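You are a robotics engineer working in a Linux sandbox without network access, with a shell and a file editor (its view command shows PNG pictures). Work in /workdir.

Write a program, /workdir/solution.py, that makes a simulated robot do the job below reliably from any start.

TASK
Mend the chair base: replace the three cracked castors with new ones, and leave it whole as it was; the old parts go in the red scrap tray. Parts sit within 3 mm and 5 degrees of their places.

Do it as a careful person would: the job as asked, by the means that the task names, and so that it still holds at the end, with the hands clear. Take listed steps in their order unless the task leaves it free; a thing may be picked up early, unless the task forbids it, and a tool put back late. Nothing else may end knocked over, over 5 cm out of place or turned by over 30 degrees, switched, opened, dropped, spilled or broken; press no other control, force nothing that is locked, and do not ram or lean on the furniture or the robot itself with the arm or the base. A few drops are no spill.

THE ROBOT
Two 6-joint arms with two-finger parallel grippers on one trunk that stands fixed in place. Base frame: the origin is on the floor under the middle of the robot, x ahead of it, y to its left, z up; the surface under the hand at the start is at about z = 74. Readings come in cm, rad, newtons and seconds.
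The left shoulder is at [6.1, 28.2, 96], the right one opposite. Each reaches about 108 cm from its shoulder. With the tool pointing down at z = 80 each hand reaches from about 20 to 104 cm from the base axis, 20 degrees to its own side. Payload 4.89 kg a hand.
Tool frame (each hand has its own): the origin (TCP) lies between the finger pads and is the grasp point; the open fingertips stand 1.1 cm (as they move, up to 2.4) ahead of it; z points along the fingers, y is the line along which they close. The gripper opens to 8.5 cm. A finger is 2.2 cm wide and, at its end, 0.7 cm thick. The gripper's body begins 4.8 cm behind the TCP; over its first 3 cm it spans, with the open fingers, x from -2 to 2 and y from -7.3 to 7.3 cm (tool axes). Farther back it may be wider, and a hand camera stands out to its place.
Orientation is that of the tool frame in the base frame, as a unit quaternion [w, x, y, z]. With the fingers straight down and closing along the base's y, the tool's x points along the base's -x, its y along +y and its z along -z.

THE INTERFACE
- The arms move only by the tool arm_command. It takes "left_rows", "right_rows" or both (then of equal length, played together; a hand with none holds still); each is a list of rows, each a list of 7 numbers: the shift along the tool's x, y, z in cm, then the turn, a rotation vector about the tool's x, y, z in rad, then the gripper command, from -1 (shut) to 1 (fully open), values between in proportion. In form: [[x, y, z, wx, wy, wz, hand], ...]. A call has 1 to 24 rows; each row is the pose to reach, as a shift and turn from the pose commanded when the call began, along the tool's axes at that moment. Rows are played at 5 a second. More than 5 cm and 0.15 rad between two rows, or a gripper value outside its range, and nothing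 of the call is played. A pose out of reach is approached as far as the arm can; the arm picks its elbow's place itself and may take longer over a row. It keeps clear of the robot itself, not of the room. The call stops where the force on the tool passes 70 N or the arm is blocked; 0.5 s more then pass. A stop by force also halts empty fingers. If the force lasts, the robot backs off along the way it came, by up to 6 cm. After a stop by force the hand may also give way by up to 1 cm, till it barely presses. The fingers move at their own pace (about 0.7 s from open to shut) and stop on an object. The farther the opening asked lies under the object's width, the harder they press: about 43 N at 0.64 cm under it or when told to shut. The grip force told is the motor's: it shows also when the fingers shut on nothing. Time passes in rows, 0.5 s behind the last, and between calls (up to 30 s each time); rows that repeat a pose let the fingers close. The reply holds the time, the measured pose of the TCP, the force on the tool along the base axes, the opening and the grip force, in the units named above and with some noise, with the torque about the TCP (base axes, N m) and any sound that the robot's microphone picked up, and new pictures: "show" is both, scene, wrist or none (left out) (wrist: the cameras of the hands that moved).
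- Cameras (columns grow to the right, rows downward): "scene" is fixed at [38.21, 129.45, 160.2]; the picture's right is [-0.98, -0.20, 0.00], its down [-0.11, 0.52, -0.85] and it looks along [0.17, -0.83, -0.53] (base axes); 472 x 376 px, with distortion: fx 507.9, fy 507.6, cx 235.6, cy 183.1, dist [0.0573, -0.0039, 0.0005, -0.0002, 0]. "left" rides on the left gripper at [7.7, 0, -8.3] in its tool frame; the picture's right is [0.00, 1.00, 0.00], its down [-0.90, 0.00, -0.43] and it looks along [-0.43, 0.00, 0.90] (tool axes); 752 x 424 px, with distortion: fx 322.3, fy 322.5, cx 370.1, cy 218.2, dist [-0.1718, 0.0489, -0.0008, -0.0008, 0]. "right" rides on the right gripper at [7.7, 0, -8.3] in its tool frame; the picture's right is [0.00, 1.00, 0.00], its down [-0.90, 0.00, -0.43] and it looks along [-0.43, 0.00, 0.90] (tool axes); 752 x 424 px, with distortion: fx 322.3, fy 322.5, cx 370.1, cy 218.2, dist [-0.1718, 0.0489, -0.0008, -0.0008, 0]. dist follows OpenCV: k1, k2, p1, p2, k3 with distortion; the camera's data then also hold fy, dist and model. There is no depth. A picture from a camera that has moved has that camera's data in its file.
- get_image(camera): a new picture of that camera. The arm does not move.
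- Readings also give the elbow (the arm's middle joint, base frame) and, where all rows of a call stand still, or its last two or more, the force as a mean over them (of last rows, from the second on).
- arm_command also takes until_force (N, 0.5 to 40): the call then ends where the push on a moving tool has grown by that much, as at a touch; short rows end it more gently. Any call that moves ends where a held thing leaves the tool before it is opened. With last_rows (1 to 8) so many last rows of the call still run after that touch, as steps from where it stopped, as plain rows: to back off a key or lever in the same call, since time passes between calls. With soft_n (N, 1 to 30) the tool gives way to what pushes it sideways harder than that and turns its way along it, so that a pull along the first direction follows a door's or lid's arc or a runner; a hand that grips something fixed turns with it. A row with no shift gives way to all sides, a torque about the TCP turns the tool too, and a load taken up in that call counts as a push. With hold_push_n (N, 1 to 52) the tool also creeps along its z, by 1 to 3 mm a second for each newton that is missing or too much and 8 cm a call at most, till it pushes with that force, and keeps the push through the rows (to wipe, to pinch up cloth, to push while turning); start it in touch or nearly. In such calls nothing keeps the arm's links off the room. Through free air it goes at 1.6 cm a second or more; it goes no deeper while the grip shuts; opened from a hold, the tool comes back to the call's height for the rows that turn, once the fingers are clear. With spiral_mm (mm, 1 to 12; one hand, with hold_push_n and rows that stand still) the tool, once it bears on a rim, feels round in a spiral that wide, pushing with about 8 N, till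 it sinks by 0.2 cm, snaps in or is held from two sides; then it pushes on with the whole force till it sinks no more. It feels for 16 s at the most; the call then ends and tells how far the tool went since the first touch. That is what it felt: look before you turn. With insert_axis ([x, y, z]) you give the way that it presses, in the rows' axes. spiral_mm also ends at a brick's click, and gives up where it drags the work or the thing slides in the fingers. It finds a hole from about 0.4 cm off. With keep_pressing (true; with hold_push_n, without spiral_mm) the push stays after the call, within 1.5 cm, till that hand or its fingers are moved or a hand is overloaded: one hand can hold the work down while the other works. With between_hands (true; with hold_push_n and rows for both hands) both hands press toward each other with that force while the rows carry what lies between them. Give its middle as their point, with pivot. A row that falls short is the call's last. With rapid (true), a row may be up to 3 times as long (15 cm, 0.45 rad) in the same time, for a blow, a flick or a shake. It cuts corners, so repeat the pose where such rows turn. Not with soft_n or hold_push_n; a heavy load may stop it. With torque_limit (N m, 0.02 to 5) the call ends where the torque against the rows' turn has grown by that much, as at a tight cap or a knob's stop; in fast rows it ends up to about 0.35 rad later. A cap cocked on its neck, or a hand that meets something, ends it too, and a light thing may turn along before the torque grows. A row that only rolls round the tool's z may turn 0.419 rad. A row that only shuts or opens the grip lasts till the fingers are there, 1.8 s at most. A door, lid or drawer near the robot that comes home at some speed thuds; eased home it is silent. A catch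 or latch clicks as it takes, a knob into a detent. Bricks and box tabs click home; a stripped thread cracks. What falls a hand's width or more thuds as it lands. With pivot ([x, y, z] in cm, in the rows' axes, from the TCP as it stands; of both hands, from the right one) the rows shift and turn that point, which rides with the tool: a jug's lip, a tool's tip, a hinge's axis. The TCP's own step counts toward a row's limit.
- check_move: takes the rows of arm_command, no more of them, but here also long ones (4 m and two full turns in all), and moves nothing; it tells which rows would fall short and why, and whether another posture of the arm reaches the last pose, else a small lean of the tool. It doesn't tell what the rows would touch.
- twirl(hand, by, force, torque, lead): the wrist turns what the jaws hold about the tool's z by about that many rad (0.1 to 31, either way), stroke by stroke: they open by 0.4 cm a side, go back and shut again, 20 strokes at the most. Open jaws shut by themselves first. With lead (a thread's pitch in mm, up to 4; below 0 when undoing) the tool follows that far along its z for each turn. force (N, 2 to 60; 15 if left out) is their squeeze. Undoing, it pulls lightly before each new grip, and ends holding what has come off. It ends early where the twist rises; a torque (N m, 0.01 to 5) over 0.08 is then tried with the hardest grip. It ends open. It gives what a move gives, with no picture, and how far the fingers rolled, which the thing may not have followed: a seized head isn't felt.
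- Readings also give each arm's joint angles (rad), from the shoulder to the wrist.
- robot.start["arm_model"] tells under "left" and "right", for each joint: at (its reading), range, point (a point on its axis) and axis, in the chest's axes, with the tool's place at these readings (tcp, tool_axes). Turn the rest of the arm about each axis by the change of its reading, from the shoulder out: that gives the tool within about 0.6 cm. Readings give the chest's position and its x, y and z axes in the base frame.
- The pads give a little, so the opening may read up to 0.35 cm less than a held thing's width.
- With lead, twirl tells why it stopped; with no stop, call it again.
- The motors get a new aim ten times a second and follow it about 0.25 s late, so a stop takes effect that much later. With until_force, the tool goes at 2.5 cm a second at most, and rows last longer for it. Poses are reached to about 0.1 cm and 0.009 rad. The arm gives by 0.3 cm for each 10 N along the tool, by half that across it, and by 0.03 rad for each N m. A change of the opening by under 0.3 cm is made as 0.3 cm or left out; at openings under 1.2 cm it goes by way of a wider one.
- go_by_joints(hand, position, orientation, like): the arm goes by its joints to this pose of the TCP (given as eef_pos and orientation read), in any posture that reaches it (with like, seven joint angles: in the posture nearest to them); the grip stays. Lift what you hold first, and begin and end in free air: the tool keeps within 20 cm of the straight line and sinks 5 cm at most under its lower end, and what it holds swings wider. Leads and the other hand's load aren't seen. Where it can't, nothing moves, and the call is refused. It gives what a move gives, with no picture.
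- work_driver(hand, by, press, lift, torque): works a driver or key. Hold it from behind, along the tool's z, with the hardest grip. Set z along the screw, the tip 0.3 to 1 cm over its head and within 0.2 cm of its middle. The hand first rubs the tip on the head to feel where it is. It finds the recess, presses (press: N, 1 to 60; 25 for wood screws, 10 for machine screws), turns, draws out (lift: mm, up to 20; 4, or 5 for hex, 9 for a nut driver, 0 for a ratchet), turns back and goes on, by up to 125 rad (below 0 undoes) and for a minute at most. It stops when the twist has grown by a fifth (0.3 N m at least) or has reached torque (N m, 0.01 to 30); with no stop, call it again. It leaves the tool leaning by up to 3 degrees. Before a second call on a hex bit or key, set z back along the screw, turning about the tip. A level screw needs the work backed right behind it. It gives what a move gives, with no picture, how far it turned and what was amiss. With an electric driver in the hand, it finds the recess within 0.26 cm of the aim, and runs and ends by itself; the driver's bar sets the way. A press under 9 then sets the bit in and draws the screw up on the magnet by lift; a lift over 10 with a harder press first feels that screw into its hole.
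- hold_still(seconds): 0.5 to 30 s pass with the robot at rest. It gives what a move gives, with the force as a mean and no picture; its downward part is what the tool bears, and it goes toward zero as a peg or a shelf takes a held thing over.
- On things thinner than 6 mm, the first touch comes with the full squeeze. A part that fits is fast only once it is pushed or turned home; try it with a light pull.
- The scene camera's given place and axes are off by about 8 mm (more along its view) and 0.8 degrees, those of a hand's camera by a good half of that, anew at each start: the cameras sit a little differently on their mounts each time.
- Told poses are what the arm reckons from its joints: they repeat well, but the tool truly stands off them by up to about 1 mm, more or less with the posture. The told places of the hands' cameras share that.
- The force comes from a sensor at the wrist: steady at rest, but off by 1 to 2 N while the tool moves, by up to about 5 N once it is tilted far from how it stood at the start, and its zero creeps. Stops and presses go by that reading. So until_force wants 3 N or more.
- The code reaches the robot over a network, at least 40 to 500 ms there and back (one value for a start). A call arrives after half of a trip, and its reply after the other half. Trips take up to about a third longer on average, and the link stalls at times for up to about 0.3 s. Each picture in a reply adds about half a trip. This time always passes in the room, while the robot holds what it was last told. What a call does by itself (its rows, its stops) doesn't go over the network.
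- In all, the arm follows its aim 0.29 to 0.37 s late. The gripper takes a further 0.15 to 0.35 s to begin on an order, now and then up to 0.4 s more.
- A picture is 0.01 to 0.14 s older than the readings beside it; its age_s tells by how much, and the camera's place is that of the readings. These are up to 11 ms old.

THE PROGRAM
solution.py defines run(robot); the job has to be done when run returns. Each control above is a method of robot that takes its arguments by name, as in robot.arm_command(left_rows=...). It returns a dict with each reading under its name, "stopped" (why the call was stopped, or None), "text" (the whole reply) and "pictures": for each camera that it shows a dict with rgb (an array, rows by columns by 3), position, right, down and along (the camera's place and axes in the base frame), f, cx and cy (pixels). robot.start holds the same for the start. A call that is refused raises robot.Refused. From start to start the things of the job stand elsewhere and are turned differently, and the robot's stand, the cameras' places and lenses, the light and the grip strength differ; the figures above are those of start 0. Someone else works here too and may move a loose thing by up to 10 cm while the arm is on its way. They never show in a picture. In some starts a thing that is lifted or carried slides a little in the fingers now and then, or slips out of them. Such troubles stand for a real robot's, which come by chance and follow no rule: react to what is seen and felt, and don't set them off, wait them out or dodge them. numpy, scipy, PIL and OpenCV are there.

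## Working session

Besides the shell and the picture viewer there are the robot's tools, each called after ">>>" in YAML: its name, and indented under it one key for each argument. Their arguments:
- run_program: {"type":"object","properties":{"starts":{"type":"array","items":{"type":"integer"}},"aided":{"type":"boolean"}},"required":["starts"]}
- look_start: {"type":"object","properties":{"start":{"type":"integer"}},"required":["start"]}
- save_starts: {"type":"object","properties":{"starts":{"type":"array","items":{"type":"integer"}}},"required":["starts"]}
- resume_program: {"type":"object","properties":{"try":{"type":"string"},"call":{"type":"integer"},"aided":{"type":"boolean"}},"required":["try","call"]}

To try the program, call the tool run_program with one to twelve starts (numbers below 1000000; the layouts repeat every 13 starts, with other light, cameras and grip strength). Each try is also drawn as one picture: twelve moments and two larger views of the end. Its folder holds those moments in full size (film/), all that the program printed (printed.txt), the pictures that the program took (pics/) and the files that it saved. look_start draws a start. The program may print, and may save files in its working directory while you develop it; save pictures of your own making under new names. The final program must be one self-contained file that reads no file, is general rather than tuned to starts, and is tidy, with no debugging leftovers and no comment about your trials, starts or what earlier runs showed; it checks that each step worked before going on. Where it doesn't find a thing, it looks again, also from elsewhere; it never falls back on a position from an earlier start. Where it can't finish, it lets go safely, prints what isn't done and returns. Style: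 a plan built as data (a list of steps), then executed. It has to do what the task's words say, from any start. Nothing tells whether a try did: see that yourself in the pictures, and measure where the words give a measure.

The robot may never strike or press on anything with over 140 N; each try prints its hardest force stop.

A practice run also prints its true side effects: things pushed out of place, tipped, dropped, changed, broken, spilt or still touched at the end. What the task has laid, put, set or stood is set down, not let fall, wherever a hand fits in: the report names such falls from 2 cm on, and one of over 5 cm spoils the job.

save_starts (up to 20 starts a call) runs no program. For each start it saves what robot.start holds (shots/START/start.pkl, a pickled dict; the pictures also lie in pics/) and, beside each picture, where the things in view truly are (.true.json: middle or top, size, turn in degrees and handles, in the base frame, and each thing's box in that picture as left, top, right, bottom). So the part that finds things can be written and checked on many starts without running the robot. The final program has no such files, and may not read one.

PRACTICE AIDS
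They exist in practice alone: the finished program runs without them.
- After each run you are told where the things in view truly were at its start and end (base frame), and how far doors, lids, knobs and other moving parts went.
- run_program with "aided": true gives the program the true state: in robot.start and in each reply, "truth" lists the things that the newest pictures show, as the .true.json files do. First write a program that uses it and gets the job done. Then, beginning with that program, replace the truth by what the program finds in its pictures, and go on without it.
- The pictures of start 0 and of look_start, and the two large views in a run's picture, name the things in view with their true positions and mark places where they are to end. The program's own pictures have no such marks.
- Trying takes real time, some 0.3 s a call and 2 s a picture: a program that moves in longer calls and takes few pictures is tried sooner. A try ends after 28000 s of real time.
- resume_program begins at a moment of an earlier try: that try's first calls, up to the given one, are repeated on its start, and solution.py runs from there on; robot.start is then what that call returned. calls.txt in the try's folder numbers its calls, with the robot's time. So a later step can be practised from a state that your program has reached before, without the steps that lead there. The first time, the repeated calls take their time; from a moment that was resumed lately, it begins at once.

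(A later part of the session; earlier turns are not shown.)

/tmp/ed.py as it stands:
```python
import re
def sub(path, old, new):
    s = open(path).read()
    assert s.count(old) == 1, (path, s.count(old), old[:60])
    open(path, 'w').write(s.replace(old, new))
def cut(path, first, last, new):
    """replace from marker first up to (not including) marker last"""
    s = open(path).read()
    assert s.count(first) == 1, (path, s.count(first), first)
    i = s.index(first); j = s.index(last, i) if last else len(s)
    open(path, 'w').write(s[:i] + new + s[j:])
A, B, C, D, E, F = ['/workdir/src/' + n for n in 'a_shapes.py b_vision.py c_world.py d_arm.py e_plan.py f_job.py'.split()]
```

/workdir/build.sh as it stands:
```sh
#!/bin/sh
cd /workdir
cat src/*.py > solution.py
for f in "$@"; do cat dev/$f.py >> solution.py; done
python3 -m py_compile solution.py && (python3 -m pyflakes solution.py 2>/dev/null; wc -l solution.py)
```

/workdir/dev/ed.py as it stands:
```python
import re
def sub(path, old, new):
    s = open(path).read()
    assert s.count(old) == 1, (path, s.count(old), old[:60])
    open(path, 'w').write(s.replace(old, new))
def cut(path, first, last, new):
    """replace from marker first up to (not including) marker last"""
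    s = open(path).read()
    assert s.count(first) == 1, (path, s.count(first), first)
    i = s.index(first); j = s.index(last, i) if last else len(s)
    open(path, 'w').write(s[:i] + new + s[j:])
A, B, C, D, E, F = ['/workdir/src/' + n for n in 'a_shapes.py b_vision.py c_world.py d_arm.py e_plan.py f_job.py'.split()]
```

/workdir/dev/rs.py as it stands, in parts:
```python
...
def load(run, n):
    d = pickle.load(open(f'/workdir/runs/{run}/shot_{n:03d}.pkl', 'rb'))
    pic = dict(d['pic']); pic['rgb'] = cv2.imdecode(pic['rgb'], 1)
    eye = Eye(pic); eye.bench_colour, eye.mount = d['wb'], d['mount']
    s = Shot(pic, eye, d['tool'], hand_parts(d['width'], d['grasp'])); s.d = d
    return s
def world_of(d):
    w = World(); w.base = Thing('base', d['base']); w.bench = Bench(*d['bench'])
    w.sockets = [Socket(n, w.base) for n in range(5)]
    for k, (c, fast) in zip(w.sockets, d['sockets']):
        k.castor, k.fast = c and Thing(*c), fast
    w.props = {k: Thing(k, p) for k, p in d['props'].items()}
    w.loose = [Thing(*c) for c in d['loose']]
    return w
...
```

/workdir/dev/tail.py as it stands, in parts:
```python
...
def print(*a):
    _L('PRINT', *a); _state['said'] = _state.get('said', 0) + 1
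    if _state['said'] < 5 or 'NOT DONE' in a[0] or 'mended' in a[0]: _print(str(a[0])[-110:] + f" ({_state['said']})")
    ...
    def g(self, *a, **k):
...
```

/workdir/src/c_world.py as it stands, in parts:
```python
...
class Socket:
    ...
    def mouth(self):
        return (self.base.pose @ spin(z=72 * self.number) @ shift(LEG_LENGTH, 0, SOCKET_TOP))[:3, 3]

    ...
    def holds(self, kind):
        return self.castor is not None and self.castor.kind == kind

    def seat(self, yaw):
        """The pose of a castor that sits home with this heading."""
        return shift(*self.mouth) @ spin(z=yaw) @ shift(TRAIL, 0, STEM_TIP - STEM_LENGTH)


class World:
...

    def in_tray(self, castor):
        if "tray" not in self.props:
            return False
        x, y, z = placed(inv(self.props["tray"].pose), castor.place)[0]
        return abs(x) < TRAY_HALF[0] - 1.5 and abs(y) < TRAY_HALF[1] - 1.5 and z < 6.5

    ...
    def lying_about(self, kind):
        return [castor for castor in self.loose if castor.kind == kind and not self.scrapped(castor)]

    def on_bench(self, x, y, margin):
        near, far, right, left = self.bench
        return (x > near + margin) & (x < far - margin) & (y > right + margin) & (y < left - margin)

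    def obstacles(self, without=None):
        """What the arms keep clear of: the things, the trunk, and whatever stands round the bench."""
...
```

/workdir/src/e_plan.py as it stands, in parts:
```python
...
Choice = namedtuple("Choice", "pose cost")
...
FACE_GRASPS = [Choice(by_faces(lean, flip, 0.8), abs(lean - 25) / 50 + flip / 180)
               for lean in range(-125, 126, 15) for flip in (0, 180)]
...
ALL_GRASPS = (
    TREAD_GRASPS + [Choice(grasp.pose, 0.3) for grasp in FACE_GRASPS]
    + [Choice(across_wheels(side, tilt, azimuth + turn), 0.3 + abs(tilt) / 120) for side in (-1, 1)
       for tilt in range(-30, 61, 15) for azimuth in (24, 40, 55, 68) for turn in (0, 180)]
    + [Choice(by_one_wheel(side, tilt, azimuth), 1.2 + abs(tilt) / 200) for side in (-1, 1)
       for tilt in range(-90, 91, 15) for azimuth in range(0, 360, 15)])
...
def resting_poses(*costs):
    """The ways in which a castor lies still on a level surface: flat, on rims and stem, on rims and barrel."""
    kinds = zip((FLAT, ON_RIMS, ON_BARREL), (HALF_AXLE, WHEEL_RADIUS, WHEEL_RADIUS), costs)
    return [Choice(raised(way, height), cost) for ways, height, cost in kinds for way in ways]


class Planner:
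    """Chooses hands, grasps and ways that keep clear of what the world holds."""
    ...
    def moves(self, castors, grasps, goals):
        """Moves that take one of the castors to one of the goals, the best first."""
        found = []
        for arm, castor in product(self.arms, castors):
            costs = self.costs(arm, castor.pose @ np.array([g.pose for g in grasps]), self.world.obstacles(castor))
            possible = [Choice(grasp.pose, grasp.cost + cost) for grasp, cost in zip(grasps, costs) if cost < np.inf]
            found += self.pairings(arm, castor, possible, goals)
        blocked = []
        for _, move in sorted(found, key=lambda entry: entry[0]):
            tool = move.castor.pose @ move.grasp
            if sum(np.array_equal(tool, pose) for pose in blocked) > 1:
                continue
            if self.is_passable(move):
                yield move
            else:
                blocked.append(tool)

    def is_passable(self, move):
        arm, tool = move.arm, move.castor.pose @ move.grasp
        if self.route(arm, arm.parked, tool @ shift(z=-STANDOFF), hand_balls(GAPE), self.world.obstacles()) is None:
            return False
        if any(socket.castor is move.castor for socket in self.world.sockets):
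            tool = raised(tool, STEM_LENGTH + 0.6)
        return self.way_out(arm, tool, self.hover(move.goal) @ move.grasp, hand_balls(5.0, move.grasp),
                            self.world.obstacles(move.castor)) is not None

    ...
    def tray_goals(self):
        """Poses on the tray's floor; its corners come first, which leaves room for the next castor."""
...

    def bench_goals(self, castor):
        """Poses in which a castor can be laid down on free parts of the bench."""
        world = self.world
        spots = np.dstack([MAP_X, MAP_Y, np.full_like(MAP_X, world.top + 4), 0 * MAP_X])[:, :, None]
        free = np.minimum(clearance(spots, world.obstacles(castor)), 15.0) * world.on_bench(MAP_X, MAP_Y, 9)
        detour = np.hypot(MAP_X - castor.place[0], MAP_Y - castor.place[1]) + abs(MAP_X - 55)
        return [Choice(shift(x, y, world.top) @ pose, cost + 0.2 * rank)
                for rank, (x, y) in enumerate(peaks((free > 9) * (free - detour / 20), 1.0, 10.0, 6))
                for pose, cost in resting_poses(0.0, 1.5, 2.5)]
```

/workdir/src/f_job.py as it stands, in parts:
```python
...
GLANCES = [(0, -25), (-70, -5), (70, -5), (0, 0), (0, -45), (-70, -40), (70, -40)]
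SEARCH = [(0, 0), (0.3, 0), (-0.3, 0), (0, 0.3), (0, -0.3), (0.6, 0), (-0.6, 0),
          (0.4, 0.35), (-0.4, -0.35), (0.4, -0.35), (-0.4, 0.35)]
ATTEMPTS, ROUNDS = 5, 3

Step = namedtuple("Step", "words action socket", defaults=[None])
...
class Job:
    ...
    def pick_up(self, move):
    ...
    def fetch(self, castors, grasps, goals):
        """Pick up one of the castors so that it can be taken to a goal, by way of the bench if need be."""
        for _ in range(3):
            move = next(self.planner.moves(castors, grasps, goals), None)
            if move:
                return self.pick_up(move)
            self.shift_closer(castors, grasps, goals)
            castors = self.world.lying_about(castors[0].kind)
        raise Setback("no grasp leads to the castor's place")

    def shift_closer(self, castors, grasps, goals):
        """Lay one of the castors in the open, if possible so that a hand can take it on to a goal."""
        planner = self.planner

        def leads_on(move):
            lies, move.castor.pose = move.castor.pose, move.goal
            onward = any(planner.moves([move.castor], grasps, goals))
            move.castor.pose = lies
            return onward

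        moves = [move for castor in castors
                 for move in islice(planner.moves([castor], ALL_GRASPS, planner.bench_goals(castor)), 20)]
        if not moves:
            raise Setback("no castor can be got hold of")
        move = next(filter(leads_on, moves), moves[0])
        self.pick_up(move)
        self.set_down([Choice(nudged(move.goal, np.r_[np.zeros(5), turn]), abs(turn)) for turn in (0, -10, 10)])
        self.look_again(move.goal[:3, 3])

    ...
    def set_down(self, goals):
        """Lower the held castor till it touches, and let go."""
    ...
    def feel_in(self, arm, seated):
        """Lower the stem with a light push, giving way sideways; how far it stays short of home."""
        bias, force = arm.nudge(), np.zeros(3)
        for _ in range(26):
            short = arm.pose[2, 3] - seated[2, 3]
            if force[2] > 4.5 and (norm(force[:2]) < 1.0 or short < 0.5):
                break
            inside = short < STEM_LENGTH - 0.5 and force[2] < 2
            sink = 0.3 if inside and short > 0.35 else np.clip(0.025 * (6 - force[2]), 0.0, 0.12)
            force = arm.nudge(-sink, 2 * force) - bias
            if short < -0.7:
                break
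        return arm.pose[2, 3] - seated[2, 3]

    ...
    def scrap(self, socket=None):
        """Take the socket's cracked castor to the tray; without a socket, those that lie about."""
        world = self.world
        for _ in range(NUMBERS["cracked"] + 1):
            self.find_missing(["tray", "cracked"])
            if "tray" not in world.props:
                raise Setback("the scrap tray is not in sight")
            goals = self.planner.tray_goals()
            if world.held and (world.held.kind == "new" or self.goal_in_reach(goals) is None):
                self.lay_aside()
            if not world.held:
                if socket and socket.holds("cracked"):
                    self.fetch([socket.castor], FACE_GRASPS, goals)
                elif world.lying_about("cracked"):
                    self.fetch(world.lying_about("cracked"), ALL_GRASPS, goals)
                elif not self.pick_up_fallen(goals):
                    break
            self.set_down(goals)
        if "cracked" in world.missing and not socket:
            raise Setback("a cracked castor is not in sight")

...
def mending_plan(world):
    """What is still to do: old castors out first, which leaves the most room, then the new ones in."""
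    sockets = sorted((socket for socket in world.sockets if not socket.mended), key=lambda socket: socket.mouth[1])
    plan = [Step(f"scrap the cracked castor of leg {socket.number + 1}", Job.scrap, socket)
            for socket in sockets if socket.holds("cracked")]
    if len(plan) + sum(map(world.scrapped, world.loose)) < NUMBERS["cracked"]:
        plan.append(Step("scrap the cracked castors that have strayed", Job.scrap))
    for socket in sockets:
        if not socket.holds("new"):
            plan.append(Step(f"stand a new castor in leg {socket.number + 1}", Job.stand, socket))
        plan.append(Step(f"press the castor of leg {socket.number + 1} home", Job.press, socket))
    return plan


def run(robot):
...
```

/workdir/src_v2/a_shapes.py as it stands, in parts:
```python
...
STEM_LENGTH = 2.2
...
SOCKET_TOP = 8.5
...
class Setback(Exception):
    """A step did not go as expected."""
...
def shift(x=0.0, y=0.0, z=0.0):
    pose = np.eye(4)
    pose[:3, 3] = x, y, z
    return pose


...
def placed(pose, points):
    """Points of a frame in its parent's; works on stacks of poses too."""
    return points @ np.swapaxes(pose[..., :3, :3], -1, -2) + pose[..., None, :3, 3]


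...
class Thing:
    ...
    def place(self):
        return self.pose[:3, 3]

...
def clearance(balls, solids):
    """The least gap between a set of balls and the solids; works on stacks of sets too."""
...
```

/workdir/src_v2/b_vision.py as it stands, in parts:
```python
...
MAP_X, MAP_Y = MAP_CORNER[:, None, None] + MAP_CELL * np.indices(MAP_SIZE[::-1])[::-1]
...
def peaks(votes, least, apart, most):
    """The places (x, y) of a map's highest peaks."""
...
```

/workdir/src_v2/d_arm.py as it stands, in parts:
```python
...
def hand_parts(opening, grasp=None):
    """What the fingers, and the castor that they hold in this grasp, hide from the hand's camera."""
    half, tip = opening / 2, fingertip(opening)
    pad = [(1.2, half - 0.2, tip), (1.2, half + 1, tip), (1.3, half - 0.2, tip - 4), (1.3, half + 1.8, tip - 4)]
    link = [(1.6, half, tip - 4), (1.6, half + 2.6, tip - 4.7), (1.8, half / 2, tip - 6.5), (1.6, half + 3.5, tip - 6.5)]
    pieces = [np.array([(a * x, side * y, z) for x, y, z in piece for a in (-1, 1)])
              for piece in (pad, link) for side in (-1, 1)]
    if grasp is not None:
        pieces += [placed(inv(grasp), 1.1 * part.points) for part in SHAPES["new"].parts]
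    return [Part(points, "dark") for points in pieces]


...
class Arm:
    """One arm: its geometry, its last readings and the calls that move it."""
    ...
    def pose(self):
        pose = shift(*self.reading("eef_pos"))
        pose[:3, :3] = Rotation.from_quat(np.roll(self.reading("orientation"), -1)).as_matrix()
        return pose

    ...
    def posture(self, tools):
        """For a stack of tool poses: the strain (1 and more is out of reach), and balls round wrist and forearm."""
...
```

View /workdir/a.png

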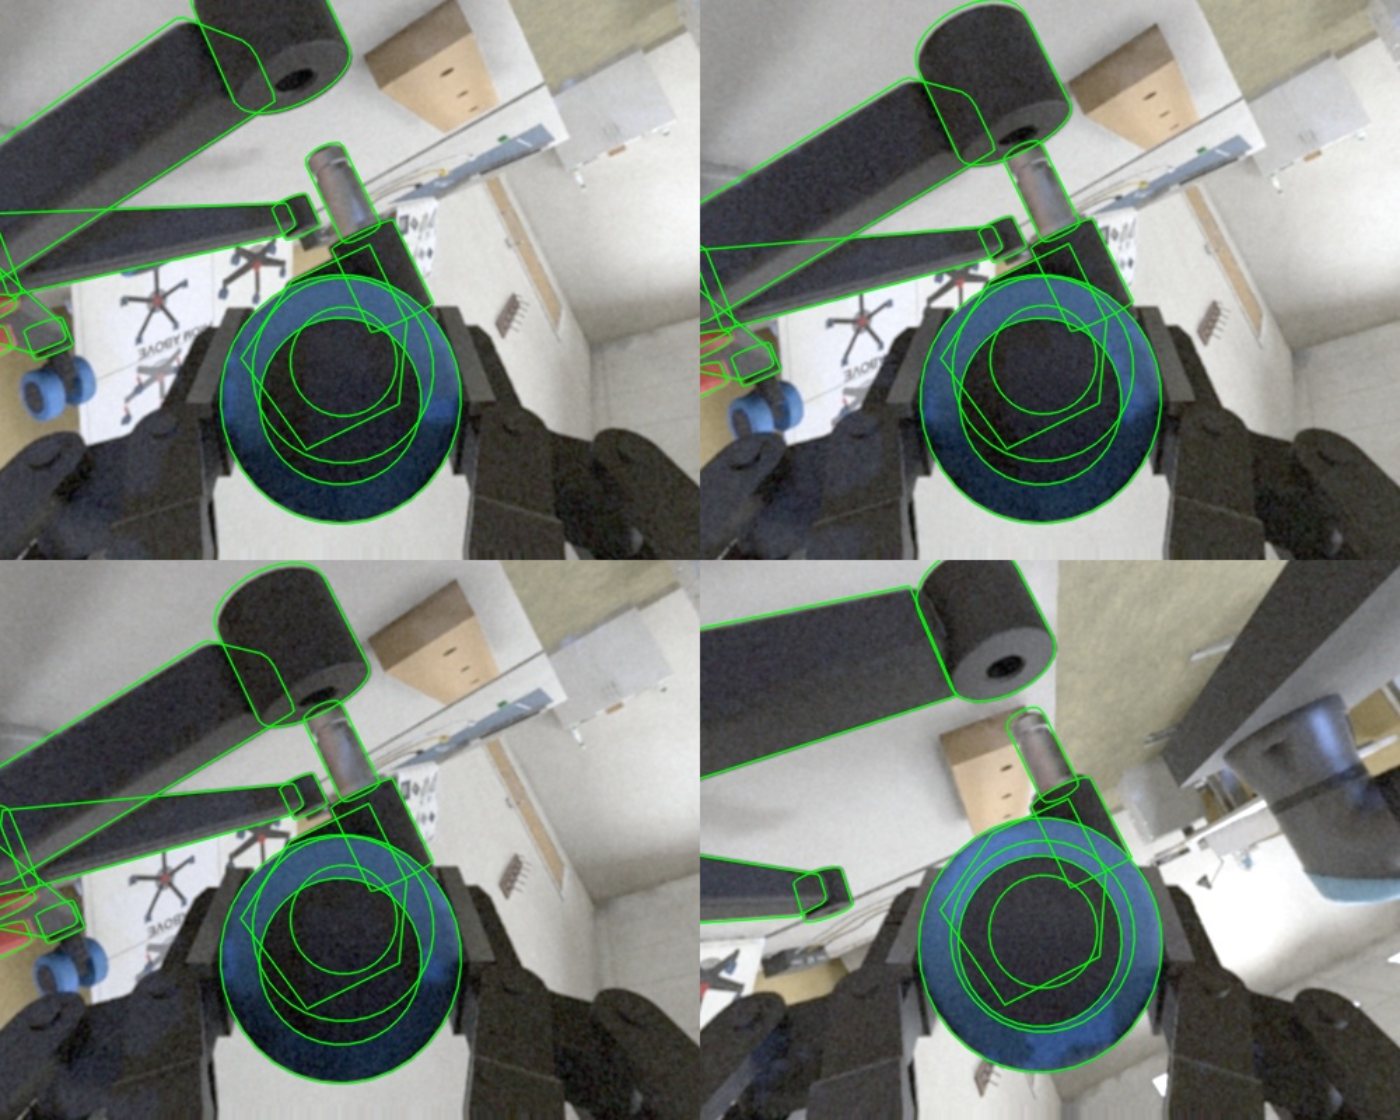

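```bash
cd /workdir && for r in runs/013_* runs/014_* runs/018_* runs/019_*; do echo -n "$(basename $r): "; grep "FEEL\|== stand" $r/log.txt | awk '/FEEL/{printf "%s ", $6} /stand/{printf "| "}' | sed 's/\(| \)\+/| /g'; echo; done
```

```text
013_start20: | 0.05 | 0.01 | 0.12 | 
013_start21: | 0.14 | 0.03 | 0.08 | 
013_start22: | 0.08 | 0.08 | 0.15 | 
013_start23: | -0.02 0.04 | 0.04 | 0.02 | 
013_start24: | -0.03 | 0.01 | 0.03 | 
013_start25: | 0.08 0.06 | 0.18 | 0.08 | 
013_start26: | 0.1 | 0.05 | 0.18 | 
013_start27: | 0.03 | 0.08 | 0.08 | 
013_start28: | 0.09 | 0.07 | 0.06 | 
013_start29: | 0.09 0.1 2.13 2.16 0.08 | 0.14 | 0.08 | 
013_start31: | 0.28 | 0.63 | 0.04 | 
013_start32: | 0.12 | 0.04 | 0.12 0.07 2.11 2.12 0.06 2.13 2.11 2.13 2.13 2.13 2.15 | 0.07 | 
014_start33: | 0.09 | 0.06 | 0.06 | 
014_start34: | 0.16 | 0.11 | 0.16 | 
014_start35: | -0.0 | 0.08 | 0.12 | 
014_start36: | 0.08 | 0.15 | 0.08 | 
014_start37: | 0.06 | 0.18 | 0.12 | 
014_start38: | 0.06 | -0.0 | 
014_start39: | 0.04 | 0.07 | 
014_start40: | -0.04 | 2.12 0.12 | 0.05 | 
014_start41: | 0.04 | 0.02 | 
014_start42: | 0.03 | 0.11 | 0.01 | 
014_start43: | 0.01 | 0.03 | 0.05 | 
014_start44: | 0.1 | 0.07 | 0.07 | 
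018_start45: | 0.08 | 0.01 | -0.02 | 
018_start46: | 0.14 | 0.14 | 0.1 | 
018_start47: | -0.04 | 0.01 | 
018_start48: | 0.1 | 0.13 | 0.08 | 
018_start49: | 0.06 | 0.09 | -0.0 | 
018_start50: | 0.13 | 0.05 | 0.12 | 
018_start51: | 0.1 | -0.04 | -0.0 | 
018_start52: | 0.12 | 0.08 | 0.12 | 
018_start53: | 0.1 | 0.12 | 0.05 | 
018_start54: | 0.18 | 0.14 | 0.02 | 
018_start55: | 0.12 | 0.08 | 0.11 | 
018_start56: | 0.12 | -0.02 | 0.13 | 
019_start57: | 0.15 | 0.06 | 0.16 | 
019_start58: | 0.21 | 0.15 | 0.17 | 
019_start59: | 0.19 | 0.16 | 0.16 | 
019_start60: | 2.14 0.16 | 0.05 | 0.14 | 
019_start61: | -0.02 | 2.06 0.05 | 0.05 | 
019_start62: | 0.15 | 0.13 | 0.17 | 
019_start63: | 0.09 | 0.06 | -0.02 | 
019_start64: | 0.15 | 0.11 | 0.05 | 
019_start65: | 0.03 | 0.01 | 0.05 | 
019_start66: | 0.13 | 2.17 2.17 1.87 2.16 2.18 2.17 2.12 2.18 2.16 2.14 2.15 | 0.05 | 0.16 | 
019_start67: | 0.06 | 0.01 | 2.01 -0.03 | 
019_start68: | 0.04 | 0.08 | 0.1 | 
```

```bash
cd /workdir && for r in runs/013_* runs/019_*; do echo "$(basename $r): relays $(grep -c shift_closer $r/log.txt) $(grep 'PICK .* cracked' $r/log.txt | sed 's/.*PICK //; s/toolz.*goal/->/; s/cracked //; s/  */ /g; s/\.[0-9]*//g' | tr '\n' ';' | cut -c1-230)"; done
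```

```text
013_start20: relays 3 right [ 68 -22 85] -> [ 56 -36 76] -60;right [52 0 85] -> [ 67 -40 76] 120;right [68 22 85] -> [ 59 -43 76] -90;
013_start21: relays 0 right [ 64 -22 85] -> [ 67 -34 76] -4;right [47 0 85] -> [ 74 -24 76] -64;right [64 22 85] -> [ 75 -35 76] -34;
013_start22: relays 0 right [ 54 -27 85] -> [ 41 -41 76] -60;right [37 -4 85] -> [ 52 -41 76] -120;right [54 17 85] -> [ 44 -48 76] -90;
013_start23: relays 2 right [ 68 -17 85] -> [ 56 -31 76] -60;right [52 4 85] -> [ 67 -35 76] 120;right [68 27 85] -> [ 64 -38 76] -90;
013_start24: relays 3 right [ 58 -17 85] -> [ 58 -25 76] -14;right [42 4 85] -> [ 67 -16 76] -74;right [59 27 85] -> [ 66 -27 76] -44;
013_start25: relays 3 right [ 59 -22 85] -> [ 46 -36 76] -60;right [42 0 85] -> [ 57 -36 76] -120;right [58 22 85] -> [ 49 -43 76] -90;
013_start26: relays 0 right [ 63 -17 85] -> [ 51 -31 76] -60;right [47 4 85] -> [ 62 -31 76] -120;left [64 27 85] -> [ 59 -28 76] 90;
013_start27: relays 0 right [ 58 -22 85] -> [ 51 -33 76] -27;right [42 -0 85] -> [ 61 -27 76] -86;right [59 22 85] -> [ 58 -37 76] -56;
013_start28: relays 5 right [ 59 -27 85] -> [ 65 -42 76] 65;right [42 -5 85] -> [ 58 -34 76] -25;right [58 17 85] -> [ 69 -35 76] 35;
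013_start29: relays 0 right [ 64 -32 85] -> [ 51 -46 76] -60;right [ 47 -10 85] -> [ 62 -46 76] -120;right [63 12 85] -> [ 54 -53 76] -90;
013_start31: relays 3 right [ 59 -12 85] -> [ 46 -26 76] -60;right [42 10 85] -> [ 57 -26 76] -120;left [59 32 85] -> [ 53 -23 76] 90;
013_start32: relays 3 right [ 58 -12 85 ] -> [ 46 -26 76 ] -60;right [42 10 85 ] -> [ 57 -30 76 ] 120;left [58 32 85 ] -> [ 53 -23 76 ] 90;
019_start57: relays 3 right [ 58 -12 85] -> [ 46 -26 76] -60;right [42 9 85] -> [ 57 -26 76] -120;left [59 32 85] -> [70 61 76] -120;left [70 61 76] -> [70 61 76] -120;left [70 61 76] -> [70 61 76] 90;left [69 61 76] -> [ 48 -33 76] -90;
019_start58: relays 3 right [ 58 -12 85] -> [ 46 -26 76] -60;right [42 10 85] -> [ 57 -30 76] 120;right [42 10 85] -> [ 57 -30 76] 120;left [59 32 85] -> [ 53 -23 76] 90;
019_start59: relays 1 right [ 68 -22 85] -> [ 56 -36 76] -60;right [52 0 85] -> [ 67 -36 76] -120;right [69 22 85] -> [ 59 -43 76] -90;
019_start60: relays 0 right [ 63 -22 85] -> [ 67 -34 76] -4;right [47 -0 85] -> [ 70 -36 76] 115;right [63 22 85] -> [ 78 -31 76] -35;
019_start61: relays 0 right [ 54 -27 85] -> [ 41 -41 77] -60;right [37 -5 85] -> [ 52 -45 77] 120;left [53 17 85] -> [ 49 -38 77] 90;
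019_start62: relays 1 right [ 68 -17 85] -> [ 56 -31 76] -60;right [52 4 85] -> [ 67 -31 76] -120;left [68 27 85] -> [ 63 -28 76] 90;
019_start63: relays 1 right [ 58 -17 85] -> [ 58 -25 76] -14;right [42 4 85] -> [ 67 -16 76] -74;left [58 27 85] -> [ 66 -24 76] -164;
019_start64: relays 2 right [ 59 -22 85] -> [ 46 -36 76] -60;right [42 -0 85] -> [ 57 -40 76] 120;left [59 22 85] -> [ 54 -33 76] 90;
019_start65: relays 0 right [ 64 -17 85] -> [ 51 -31 76] -60;right [47 5 85] -> [ 62 -35 76] 120;right [63 27 85] -> [ 59 -38 76] -90;
019_start66: relays 0 right [ 58 -22 85] -> [ 51 -33 76] -27;right [42 0 85] -> [ 61 -27 76] -86;right [58 22 85] -> [ 58 -37 76] -56;
019_start67: relays 1 right [ 59 -27 85 ] -> [ 65 -42 77 ] 65;right [42 -5 85 ] -> [ 58 -34 77 ] -25;right [58 17 85 ] -> [ 64 -30 77 ] 5;
019_start68: relays 0 right [ 63 -32 85] -> [ 51 -46 76] -60;right [ 47 -10 85] -> [ 62 -50 76] 120;right [64 12 85] -> [ 54 -53 76] -90;
```

```bash
cd /workdir && cat dev/common.py; grep -n "Arm(" dev/*.py | head; ls shots | head -30
```

```text
import sys,pickle,glob,time,json,os
exec(''.join(open(f).read() for f in sorted(glob.glob('/workdir/src/*.py'))))
np.set_printoptions(precision=2,suppress=True,linewidth=200)
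def toolpose(r,h):
    q=r[h+'_orientation']; T=shift(*r[h+'_eef_pos']); T[:3,:3]=Rotation.from_quat(list(q[1:])+list(q[:1])).as_matrix(); return T
def mk(d,eyes):
    h=d['cam']; r=d['read']; T=toolpose(r,h)
    return Shot(d['pic'],eyes[h],T,hand_parts(r[h+'_grip_width']))
def overlay(shot,scene,z=1):
    im=(255*np.clip(shot.colour/1.5,0,1)**.7).astype(np.uint8); im[~shot.usable]=im[~shot.usable]*.6+[40,0,40]
    im=cv2.resize(im,None,fx=z,fy=z,interpolation=cv2.INTER_CUBIC)
    for t,p,px,rim in shot.labels(scene)[1]: cv2.polylines(im,[(((px[rim]+.5)*z-.5)*16).astype(np.int32)],True,(0,255,0),1,cv2.LINE_AA,4)
    return im[...,::-1]
def truths(s):
    out={}
    for f in glob.glob(f'/workdir/runs/007_start{s}/snap*'):
        for t in pickle.load(open(f,'rb'))['truth'] or []:
            if 'centre' in t: out[(t['name'],tuple(np.round(t['centre'])))]=t
    return list(out.values())
dev/mc.py:30:    return w, Planner(w, [Arm(R, 'left'), Arm(R, 'right')]), c, target, kind
0
1
10
11
12
13
14
15
16
17
18
19
2
3
4
5
6
7
8
9
```

```bash
cd /workdir && cat dev/mc.py; nproc; cp -r src src_v3
```

```text
# Monte Carlo: castors in random resting poses, pushed up against things; can the planner get them?
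exec(open('/workdir/dev/rs.py').read())
from multiprocessing import Pool
class R: start = pickle.load(open('/workdir/shots/0/start.pkl', 'rb'))
def setup(i):
    rng = np.random.default_rng(i); s = 1 + i % 12
    d = pickle.load(open(f'/workdir/dev/world{s}.pkl', 'rb'))
    w = World(); w.base = Thing('base', d['base']); w.bench = Bench(*d['bench']); w.sockets = [Socket(n, w.base) for n in range(5)]
    w.props = {k: Thing(k, p) for k, p in d['props'].items()}
    near = sorted(w.sockets, key=lambda k: k.mouth[0])[:3]; target = near[rng.integers(3)]
    for k in w.sockets:
        if k not in near: k.castor = Thing('new', k.seat(0))
    while True:
        kind = rng.choice(3, p=(.6, .25, .15)); way = [FLAT[12*rng.integers(2)], ON_RIMS[0], ON_BARREL[0]][kind]
        p = w.base.place + (rng.uniform(-26, 15), rng.uniform(-45, 45), 2.35 if kind == 0 else 2.5)
        pose = shift(*p) @ spin(z=rng.uniform(0, 360)) @ way
        c = Thing('new', pose)
        if w.in_tray(c): pose = raised(pose, .4)
        gap = lambda q: clearance(placed_balls(q, CASTOR_BALLS), w.obstacles())
        if gap(pose) < 0: continue
        if i % 2:   # rolled up against something
            a = rng.uniform(0, 6.3); step = shift(.1*np.cos(a), .1*np.sin(a))
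            for _ in range(150):
                if gap(step @ pose) < 0: break
                pose = step @ pose
            else: continue
        c.pose = pose
        if w.on_bench(*c.place[:2], 2): break
    w.loose = [c]
    return w, Planner(w, [Arm(R, 'left'), Arm(R, 'right')]), c, target, kind
def one(i):
    w, P, c, target, kind = setup(i); t = time.time()
    r = 'direct' if any(P.moves([c], FITTING_GRASPS, P.socket_goals(target))) else 'relay' if any(P.moves([c], ALL_GRASPS, P.bench_goals(c))) else 'NONE'
    rel = c.place - w.base.place
    return i, r, kind, round(time.time()-t, 1), round(norm(rel[:2]), 1), round((np.degrees(np.arctan2(rel[1], rel[0]))) % 72 - 36), w.in_tray(c), c.place[:2].round().tolist()
if __name__ == '__main__':
    res = Pool(2).map(one, range(int(sys.argv[1])))
    for par in (0, 1):
        print('touching' if par else 'random', {k: [sum(r[1] == o and r[2] == k and r[0] % 2 == par for r in res) for o in ('direct', 'relay', 'NONE')] for k in range(3)})
    print('time', np.percentile([r[3] for r in res], (50, 90, 100)))
    for r in res:
        if r[1] == 'NONE': print(*r, end=' | ')
2
```

```bash
cd /workdir && python3 - <<'E'
exec(open('/workdir/dev/ed.py').read())
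cut(E, '    def bench_goals(self, castor):', None, '''    def bench_spots(self, castor):
        """For each free spot of the bench, the best first: the poses in which a castor can be laid down there."""
        world = self.world
        cells = np.dstack([MAP_X, MAP_Y, np.full_like(MAP_X, world.top + 4), 0 * MAP_X])[:, :, None]
        free = np.minimum(clearance(cells, world.obstacles(castor)), 15.0) * world.on_bench(MAP_X, MAP_Y, 9)
        detour = np.hypot(MAP_X - castor.place[0], MAP_Y - castor.place[1]) + abs(MAP_X - 55)
        rests = resting_poses(0.0, 1.5, 2.5)
        return [[Choice(shift(x, y, world.top) @ pose, cost + 0.2 * rank) for pose, cost in rests]
                for rank, (x, y) in enumerate(peaks((free > 9) * (free - detour / 20), 1.0, 11.0, 12))]

    def bench_goals(self, castor):
        return sum(self.bench_spots(castor), [])

    def relay(self, castors, grasps, goals):
        """A move that lays one of the castors in the open, if possible so that a hand can take it on to a goal."""
        anywhere = [(castor, self.bench_goals(castor)) for castor in castors]
        spot_by_spot = [(castor, spot) for castor in castors for spot in self.bench_spots(castor)]
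        easiest = None
        for castor, places in anywhere + spot_by_spot:
            for move in islice(self.moves([castor], ALL_GRASPS, places), 20):
                lies, castor.pose = castor.pose, move.goal
                leads_on = any(self.moves([castor], grasps, goals))
                castor.pose = lies
                if leads_on:
                    return move
                easiest = easiest or move
        return easiest
''')
import re
s = open(F).read()
a = s.index('    def shift_closer(self'); b = s.index('        self.pick_up(move)\n        self.set_down([Choice(nudged')
s = s[:a] + '''    def shift_closer(self, castors, grasps, goals):
        """Lay one of the castors in the open, to take it anew or with the other hand."""
        move = self.planner.relay(castors, grasps, goals)
        if move is None:
            raise Setback("no castor can be got hold of")
''' + s[b:]
open(F, 'w').write(s)
sub(F, '''SEARCH = [(0, 0), (0.3, 0), (-0.3, 0), (0, 0.3), (0, -0.3), (0.6, 0), (-0.6, 0),
          (0.4, 0.35), (-0.4, -0.35), (0.4, -0.35), (-0.4, 0.35)]
''', '''SEARCH = sorted(((0.3 * a + 0.15 * b, 0.25 * b) for a in range(-2, 3) for b in range(-2, 3)), key=norm)[:19]
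''')
sub(F, '''            if force[2] > 4.5 and (norm(force[:2]) < 1.0 or short < 0.5):
                break
            inside = short < STEM_LENGTH - 0.5 and force[2] < 2
            sink = 0.3 if inside and short > 0.35 else np.clip(0.025 * (6 - force[2]), 0.0, 0.12)
''', '''            push = 10 if 0.5 < short < STEM_LENGTH - 0.15 else 6
            if force[2] > push - 1.5 and (norm(force[:2]) < 1.0 or short < 0.5):
                break
            inside = short < STEM_LENGTH - 0.5 and force[2] < 2
            sink = 0.3 if inside and short > 0.35 else np.clip(0.025 * (push - force[2]), 0.0, 0.12)
''')
sub(D, '''    link = [(1.6, half, tip - 4), (1.6, half + 2.6, tip - 4.7), (1.8, half / 2, tip - 6.5), (1.6, half + 3.5, tip - 6.5)]
''', '''    link = [(1.6, half, tip - 4), (1.6, half + 2.6, tip - 4.7),
            (1.8, half / 2, tip - 6.5), (1.6, half + 3.5, tip - 6.5)]
''')
E
tail -50 src/e_plan.py | head -25; cat > dev/t2.py <<'E'
exec(open('/workdir/dev/rs.py').read())
class R: start = pickle.load(open('/workdir/shots/5/start.pkl', 'rb'))
d = pickle.load(open('/workdir/runs/019_start57/shot_016.pkl', 'rb'))
w = world_of(d); P = Planner(w, [Arm(R, 'left'), Arm(R, 'right')])
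print([ (t.kind, t.place) for t in w.loose], w.bench)
c = w.sockets[1].castor; print(c.place)
print([s[0].pose[:2, 3] for s in P.bench_spots(c)])
t = time.time(); goals = P.tray_goals(); print(len(goals), any(P.moves([c], FACE_GRASPS, goals)))
m = P.relay([c], FACE_GRASPS, goals); print(m.arm.hand, m.goal[:3, 3], time.time()-t)
m = P.relay([c], ALL_GRASPS, goals); print(m.arm.hand, m.goal[:3, 3], time.time()-t)
print(SEARCH)
E
export OMP_NUM_THREADS=1 OPENBLAS_NUM_THREADS=1; python3 dev/t2.py
```

```text
                            self.world.obstacles(move.castor)) is not None

    def hover(self, goal):
        """Where a castor waits for a last look before it is lowered to a goal."""
        return raised(goal, STEM_LENGTH + 1.8 if goal[2, 3] > self.world.top + SOCKET_TOP else 7.5)

    def socket_goals(self, socket):
        return [Choice(socket.seat(socket.heading + turn), abs(turn) / 600) for turn in range(-170, 181, 10)]

    def tray_goals(self):
        """Poses on the tray's floor; its corners come first, which leaves room for the next castor."""
        tray = self.world.props["tray"]
        rests = [Choice(shift(x, y, TRAY_FLOOR) @ pose, cost) for pose, cost in resting_poses(0.6, 0.0, 0.6)
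                 for x in np.arange(-5, 5.1, 1.0) for y in np.arange(-8.4, 8.5, 1.2)]
        local, costs = map(np.array, zip(*rests))
        balls = placed_balls(local, CASTOR_BALLS)
        inside = (abs(balls[..., :2]) + balls[..., 3:] < np.subtract(TRAY_HALF, 1.0)).all(axis=(1, 2))
        middle = placed(local, np.array([[0, 0, -1.5]]))[:, 0, :2]
        costs = costs + 3 - 0.15 * abs(balls[..., :2]).min(axis=1).sum(axis=1) - 0.2 * abs(middle).sum(axis=1)
        poses = tray.pose @ local[inside]
        gaps = clearance(placed_balls(poses, CASTOR_BALLS), self.world.obstacles(tray))
        return [Choice(pose, cost) for pose, cost, gap in zip(poses, costs[inside], gaps) if gap > 0.7]

    def bench_spots(self, castor):
        """For each free spot of the bench, the best first: the poses in which a castor can be laid down there."""
[('new', array([55.55, 51.76, 76.38])), ('new', array([57.37, 41.59, 76.38])), ('new', array([43.79, 58.74, 76.38])), ('cracked', array([ 45.99, -26.32,  76.93])), ('cracked', array([ 57.9 , -26.41,  76.93]))] Bench(near=np.float64(35.0), far=np.float64(103.5), right=np.float64(-51.5), left=np.float64(71.0))
[59.   32.42 85.83]
[array([70. , 61.5]), array([ 79.5, -20. ]), array([ 79.5, -31.5]), array([44.5, -4.5]), array([ 91. , -19.5]), array([92.5, 10. ]), array([71.5, 31.5]), array([72., 45.]), array([ 90.5, -30.5]), array([ 83., -42.]), array([ 71.5, -11. ]), array([ 94., -41.])]
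580 True
left [70.   61.5  76.38] 21.57449173927307
left [70.   61.5  76.38] 22.58265972137451
[(0.0, 0.0), (-0.15, 0.25), (-0.15, -0.25), (0.15, 0.25), (0.15, -0.25), (-0.3, 0.0), (0.3, 0.0), (0.0, 0.5), (0.0, -0.5), (-0.44999999999999996, 0.25), (-0.44999999999999996, -0.25), (0.44999999999999996, 0.25), (0.44999999999999996, -0.25), (-0.3, 0.5), (-0.3, -0.5), (0.3, 0.5), (0.3, -0.5), (-0.6, 0.0), (0.6, 0.0)]
```

```bash
cd /workdir && cat > dev/t2.py <<'E'
exec(open('/workdir/dev/rs.py').read())
class R: start = pickle.load(open('/workdir/shots/5/start.pkl', 'rb'))
for s in range(20):
    st = pickle.load(open(f'/workdir/shots/{s}/start.pkl', 'rb')); print(np.add(st["chest position"], st["arm_model"]['left']["point"][0]), end=' ')
print()
d = pickle.load(open('/workdir/runs/019_start57/shot_016.pkl', 'rb'))
w = world_of(d); P = Planner(w, [Arm(R, 'left'), Arm(R, 'right')])
c = w.sockets[1].castor; goals = P.tray_goals()
for spot in [P.bench_goals(c)] + P.bench_spots(c):
    t = time.time(); out = []
    for m in islice(P.moves([c], ALL_GRASPS, spot), 20):
        lies, c.pose = c.pose, m.goal
        n = next(P.moves([c], ALL_GRASPS, goals), None); c.pose = lies
        out.append(m.arm.hand[0] + (n.arm.hand[0] if n else '-'))
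    print(spot[0].pose[:2, 3], ' '.join(out), round(time.time()-t))
E
export OMP_NUM_THREADS=1 OPENBLAS_NUM_THREADS=1; python3 dev/t2.py
```

```text
[ 6.   42.   96.01] [ 5.99 42.01 96.01] [ 6.   41.98 96.01] [ 6.01 41.99 96.  ] [ 6.02 41.98 96.01] [ 6.01 41.99 96.01] [ 5.99 42.   96.  ] [ 5.98 42.01 96.02] [ 6.01 42.02 96.  ] [ 5.99 42.01 96.  ] [ 6.   42.   96.02] [ 6.01 41.99 96.  ] [ 6.   42.   96.02] [ 6. 42. 96.] [ 6.01 41.99 95.99] [ 5.99 42.   95.99] [ 6.   42.01 96.  ] [ 6.   41.99 95.98] [ 6.   41.99 96.  ] [ 6.01 42.   96.02] 
[70.  61.5] ll ll ll ll ll ll ll ll ll ll ll ll ll ll ll ll ll ll ll ll 12
[70.  61.5] ll ll ll ll ll ll ll ll ll ll ll ll ll ll ll ll ll ll ll ll 12
[ 79.5 -20. ] lr lr lr lr lr lr rr lr rr rr rr rr rr rr rr lr lr rr rr rr 13
[ 79.5 -31.5] rr rr rr rr rr rr rr rr rr rr rr rr rr rr rr rr rr rr rr rr 14
[44.5 -4.5] ll ll ll lr lr lr lr lr lr ll ll lr ll ll lr ll ll ll ll lr 18
[ 91.  -19.5] rr rr rr rr rr rr rr rr rr rr rr rr rr rr rr rr rr rr rr rr 13
[92.5 10. ] ll ll ll ll ll ll ll ll ll ll ll ll ll ll ll ll rl ll ll ll 11
[71.5 31.5] ll ll ll ll ll ll ll ll ll ll ll ll ll ll ll ll ll ll ll ll 13
[72. 45.] ll ll ll ll ll ll ll ll ll ll ll ll ll ll ll ll ll ll ll ll 13
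[ 90.5 -30.5] rr rr rr rr rr rr rr rr rr rr rr rr rr rr rr rr rr rr rr rr 11
[ 83. -42.] rr rr rr rr rr rr rr rr rr rr rr rr rr rr rr rr rr rr rr rr 12
[ 71.5 -11. ] lr lr lr lr ll lr rr rr rr rr lr lr lr lr lr rl rr lr rr rl 15
[ 94. -41.] rr rr rr rr rr rr rr rr rr rr rr rr rr rr rr rr rr rr rr rr 6
```

```bash
cd /workdir && python3 - <<'E'
exec(open('/workdir/dev/ed.py').read())
sub(C, '''    def in_tray(self, castor):
''', '''    def in_socket(self, pose):
        return any(norm(pose[:3, 3] - socket.mouth) < 4.5 for socket in self.sockets)

    def in_tray(self, castor):
''')
sub(E, '''            costs = self.costs(arm, castor.pose @ np.array([g.pose for g in grasps]), self.world.obstacles(castor))
            possible = [Choice(grasp.pose, grasp.cost + cost) for grasp, cost in zip(grasps, costs) if cost < np.inf]
''', '''            suited = FACE_GRASPS if self.world.in_socket(castor.pose) else grasps
            costs = self.costs(arm, castor.pose @ np.array([g.pose for g in suited]), self.world.obstacles(castor))
            possible = [Choice(grasp.pose, grasp.cost + cost) for grasp, cost in zip(suited, costs) if cost < np.inf]
''')
sub(E, '''        if any(socket.castor is move.castor for socket in self.world.sockets):
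''', '''        if self.world.in_socket(move.castor.pose):
''')
sub(E, "STEM_LENGTH + 1.8 if goal[2, 3] > self.world.top + SOCKET_TOP else 7.5", "STEM_LENGTH + 1.8 if self.world.in_socket(goal) else 7.5")
sub(F, '''                if socket and socket.holds("cracked"):
                    self.fetch([socket.castor], FACE_GRASPS, goals)
                elif world.lying_about("cracked"):
                    self.fetch(world.lying_about("cracked"), ALL_GRASPS, goals)
''', '''                castors = [socket.castor] if socket and socket.holds("cracked") else world.lying_about("cracked")
                if castors:
                    self.fetch(castors, ALL_GRASPS, goals)
''')
E
cat > dev/t2.py <<'E'
exec(open('/workdir/dev/rs.py').read())
class R: start = pickle.load(open('/workdir/shots/5/start.pkl', 'rb'))
def one(run):
    out = []
    for order in (1, -1):
        n = 3
        while not (d := pickle.load(open(f'{run}/shot_{n:03d}.pkl', 'rb')))['bench'] or 'tray' not in d['props']: n += 1
        w = world_of(d); P = Planner(w, [Arm(R, 'left'), Arm(R, 'right')])
        for k in w.sockets:
            if not k.castor: k.castor = Thing('cracked', k.seat(0))
        s = ''
        for k in sorted([k for k in w.sockets if k.holds('cracked')], key=lambda k: order * k.mouth[1]):
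            c = k.castor; m = next(P.moves([c], ALL_GRASPS, P.tray_goals()), None)
            if m is None:
                r = P.relay([c], ALL_GRASPS, P.tray_goals()); s += 'RELAY '
                k.castor = None; c.pose = r.goal; w.loose.append(c); m = next(P.moves([c], ALL_GRASPS, P.tray_goals())); w.loose.remove(c)
            k.castor = None; c.pose = m.goal; w.loose.append(c)
            s += f"{m.arm.hand[0]}{placed(inv(w.props['tray'].pose), c.place)[0][:2].round().astype(int)} st{m.arm.posture((m.goal @ m.grasp)[None])[0][0]:.1f} "
        out.append(s)
    return run[-7:] + ' ' + ' || '.join(out)
for r in Pool(2).imap(one, sorted(glob.glob('/workdir/runs/019_*')) + ['/workdir/runs/018_start56']): print(r)
E
export OMP_NUM_THREADS=1 OPENBLAS_NUM_THREADS=1; python3 dev/t2.py
```

```text
start57 r[2 6] st0.0 r[ 2 -6] st0.0 l[-5  2] st0.0  || l[-2  6] st0.0 r[-2 -6] st0.0 l[ 5 -2] st0.0 
start58 r[2 6] st0.0 r[ 2 -6] st0.0 l[-5  2] st0.0  || l[-2  6] st0.0 r[-2 -6] st0.0 l[5 2] st0.0 
start59 r[2 6] st0.0 r[-2 -6] st0.0 r[-5  2] st0.0  || r[2 6] st0.0 r[-2 -6] st0.0 r[ 5 -2] st0.0 
start60 r[2 6] st0.0 r[ 2 -6] st0.0 r[-5  2] st0.0  || r[2 6] st0.0 r[ 2 -6] st0.0 r[-5 -2] st0.0 
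start61 r[2 6] st0.0 r[-2 -6] st0.0 l[ 5 -2] st0.0  || r[2 6] st0.0 r[-2 -6] st0.0 r[ 5 -2] st0.0 
start62 r[2 6] st0.0 r[-2 -6] st0.0 l[ 5 -2] st0.0  || r[4 6] st0.0 r[-2 -6] st0.0 r[-5  4] st0.0 
start63 r[2 6] st0.0 r[ 2 -6] st0.0 l[-2 -1] st0.1  || r[-4  6] st0.0 r[ 1 -6] st0.0 r[5 4] st0.0 
start64 r[2 6] st0.0 r[ 2 -6] st0.0 r[-5 -2] st0.0  || r[2 6] st0.0 r[ 2 -6] st0.0 r[-5  2] st0.0 
start65 r[2 6] st0.0 r[-2 -6] st0.0 l[ 5 -2] st0.0  || l[3 8] st0.0 r[-2 -6] st0.0 r[-5  5] st0.0 
start66 r[2 6] st0.0 r[-2 -6] st0.0 r[-5  2] st0.0  || r[2 6] st0.0 r[-2 -6] st0.0 r[-5  2] st0.0 
start67 r[-2 -6] st0.0 r[-3  5] st0.0 r[ 5 -2] st0.0  || r[-2 -6] st0.0 r[-3  5] st0.0 r[5 2] st0.0 
start68 r[2 6] st0.0 r[-2 -6] st0.0 r[-5  2] st0.0  || r[2 6] st0.0 r[-2 -6] st0.0 r[ 5 -2] st0.0 
start56 r[2 6] st0.0 r[-2 -6] st0.0 l[ 5 -2] st0.0  || l[-2  6] st0.0 r[-2 -6] st0.0 l[5 2] st0.0 
```

```bash
cd /workdir && python3 - <<'E'
exec(open('/workdir/dev/ed.py').read())
sub(F, '''    """What is still to do: old castors out first, which leaves the most room, then the new ones in."""
    sockets = sorted((socket for socket in world.sockets if not socket.mended), key=lambda socket: socket.mouth[1])
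    plan = [Step(f"scrap the cracked castor of leg {socket.number + 1}", Job.scrap, socket)
            for socket in sockets if socket.holds("cracked")]
''', '''    """What is still to do: the old castors out, the farthest from the tray first, then the new ones in."""
    tray = world.props.get("tray", world.base).place
    sockets = [socket for socket in world.sockets if not socket.mended]
    sockets.sort(key=lambda socket: norm(socket.mouth - tray))
    plan = [Step(f"scrap the cracked castor of leg {socket.number + 1}", Job.scrap, socket)
            for socket in reversed(sockets) if socket.holds("cracked")]
''')
E
./build.sh tail; awk 'length > 120' src/*.py
```

```text
1791 solution.py
```

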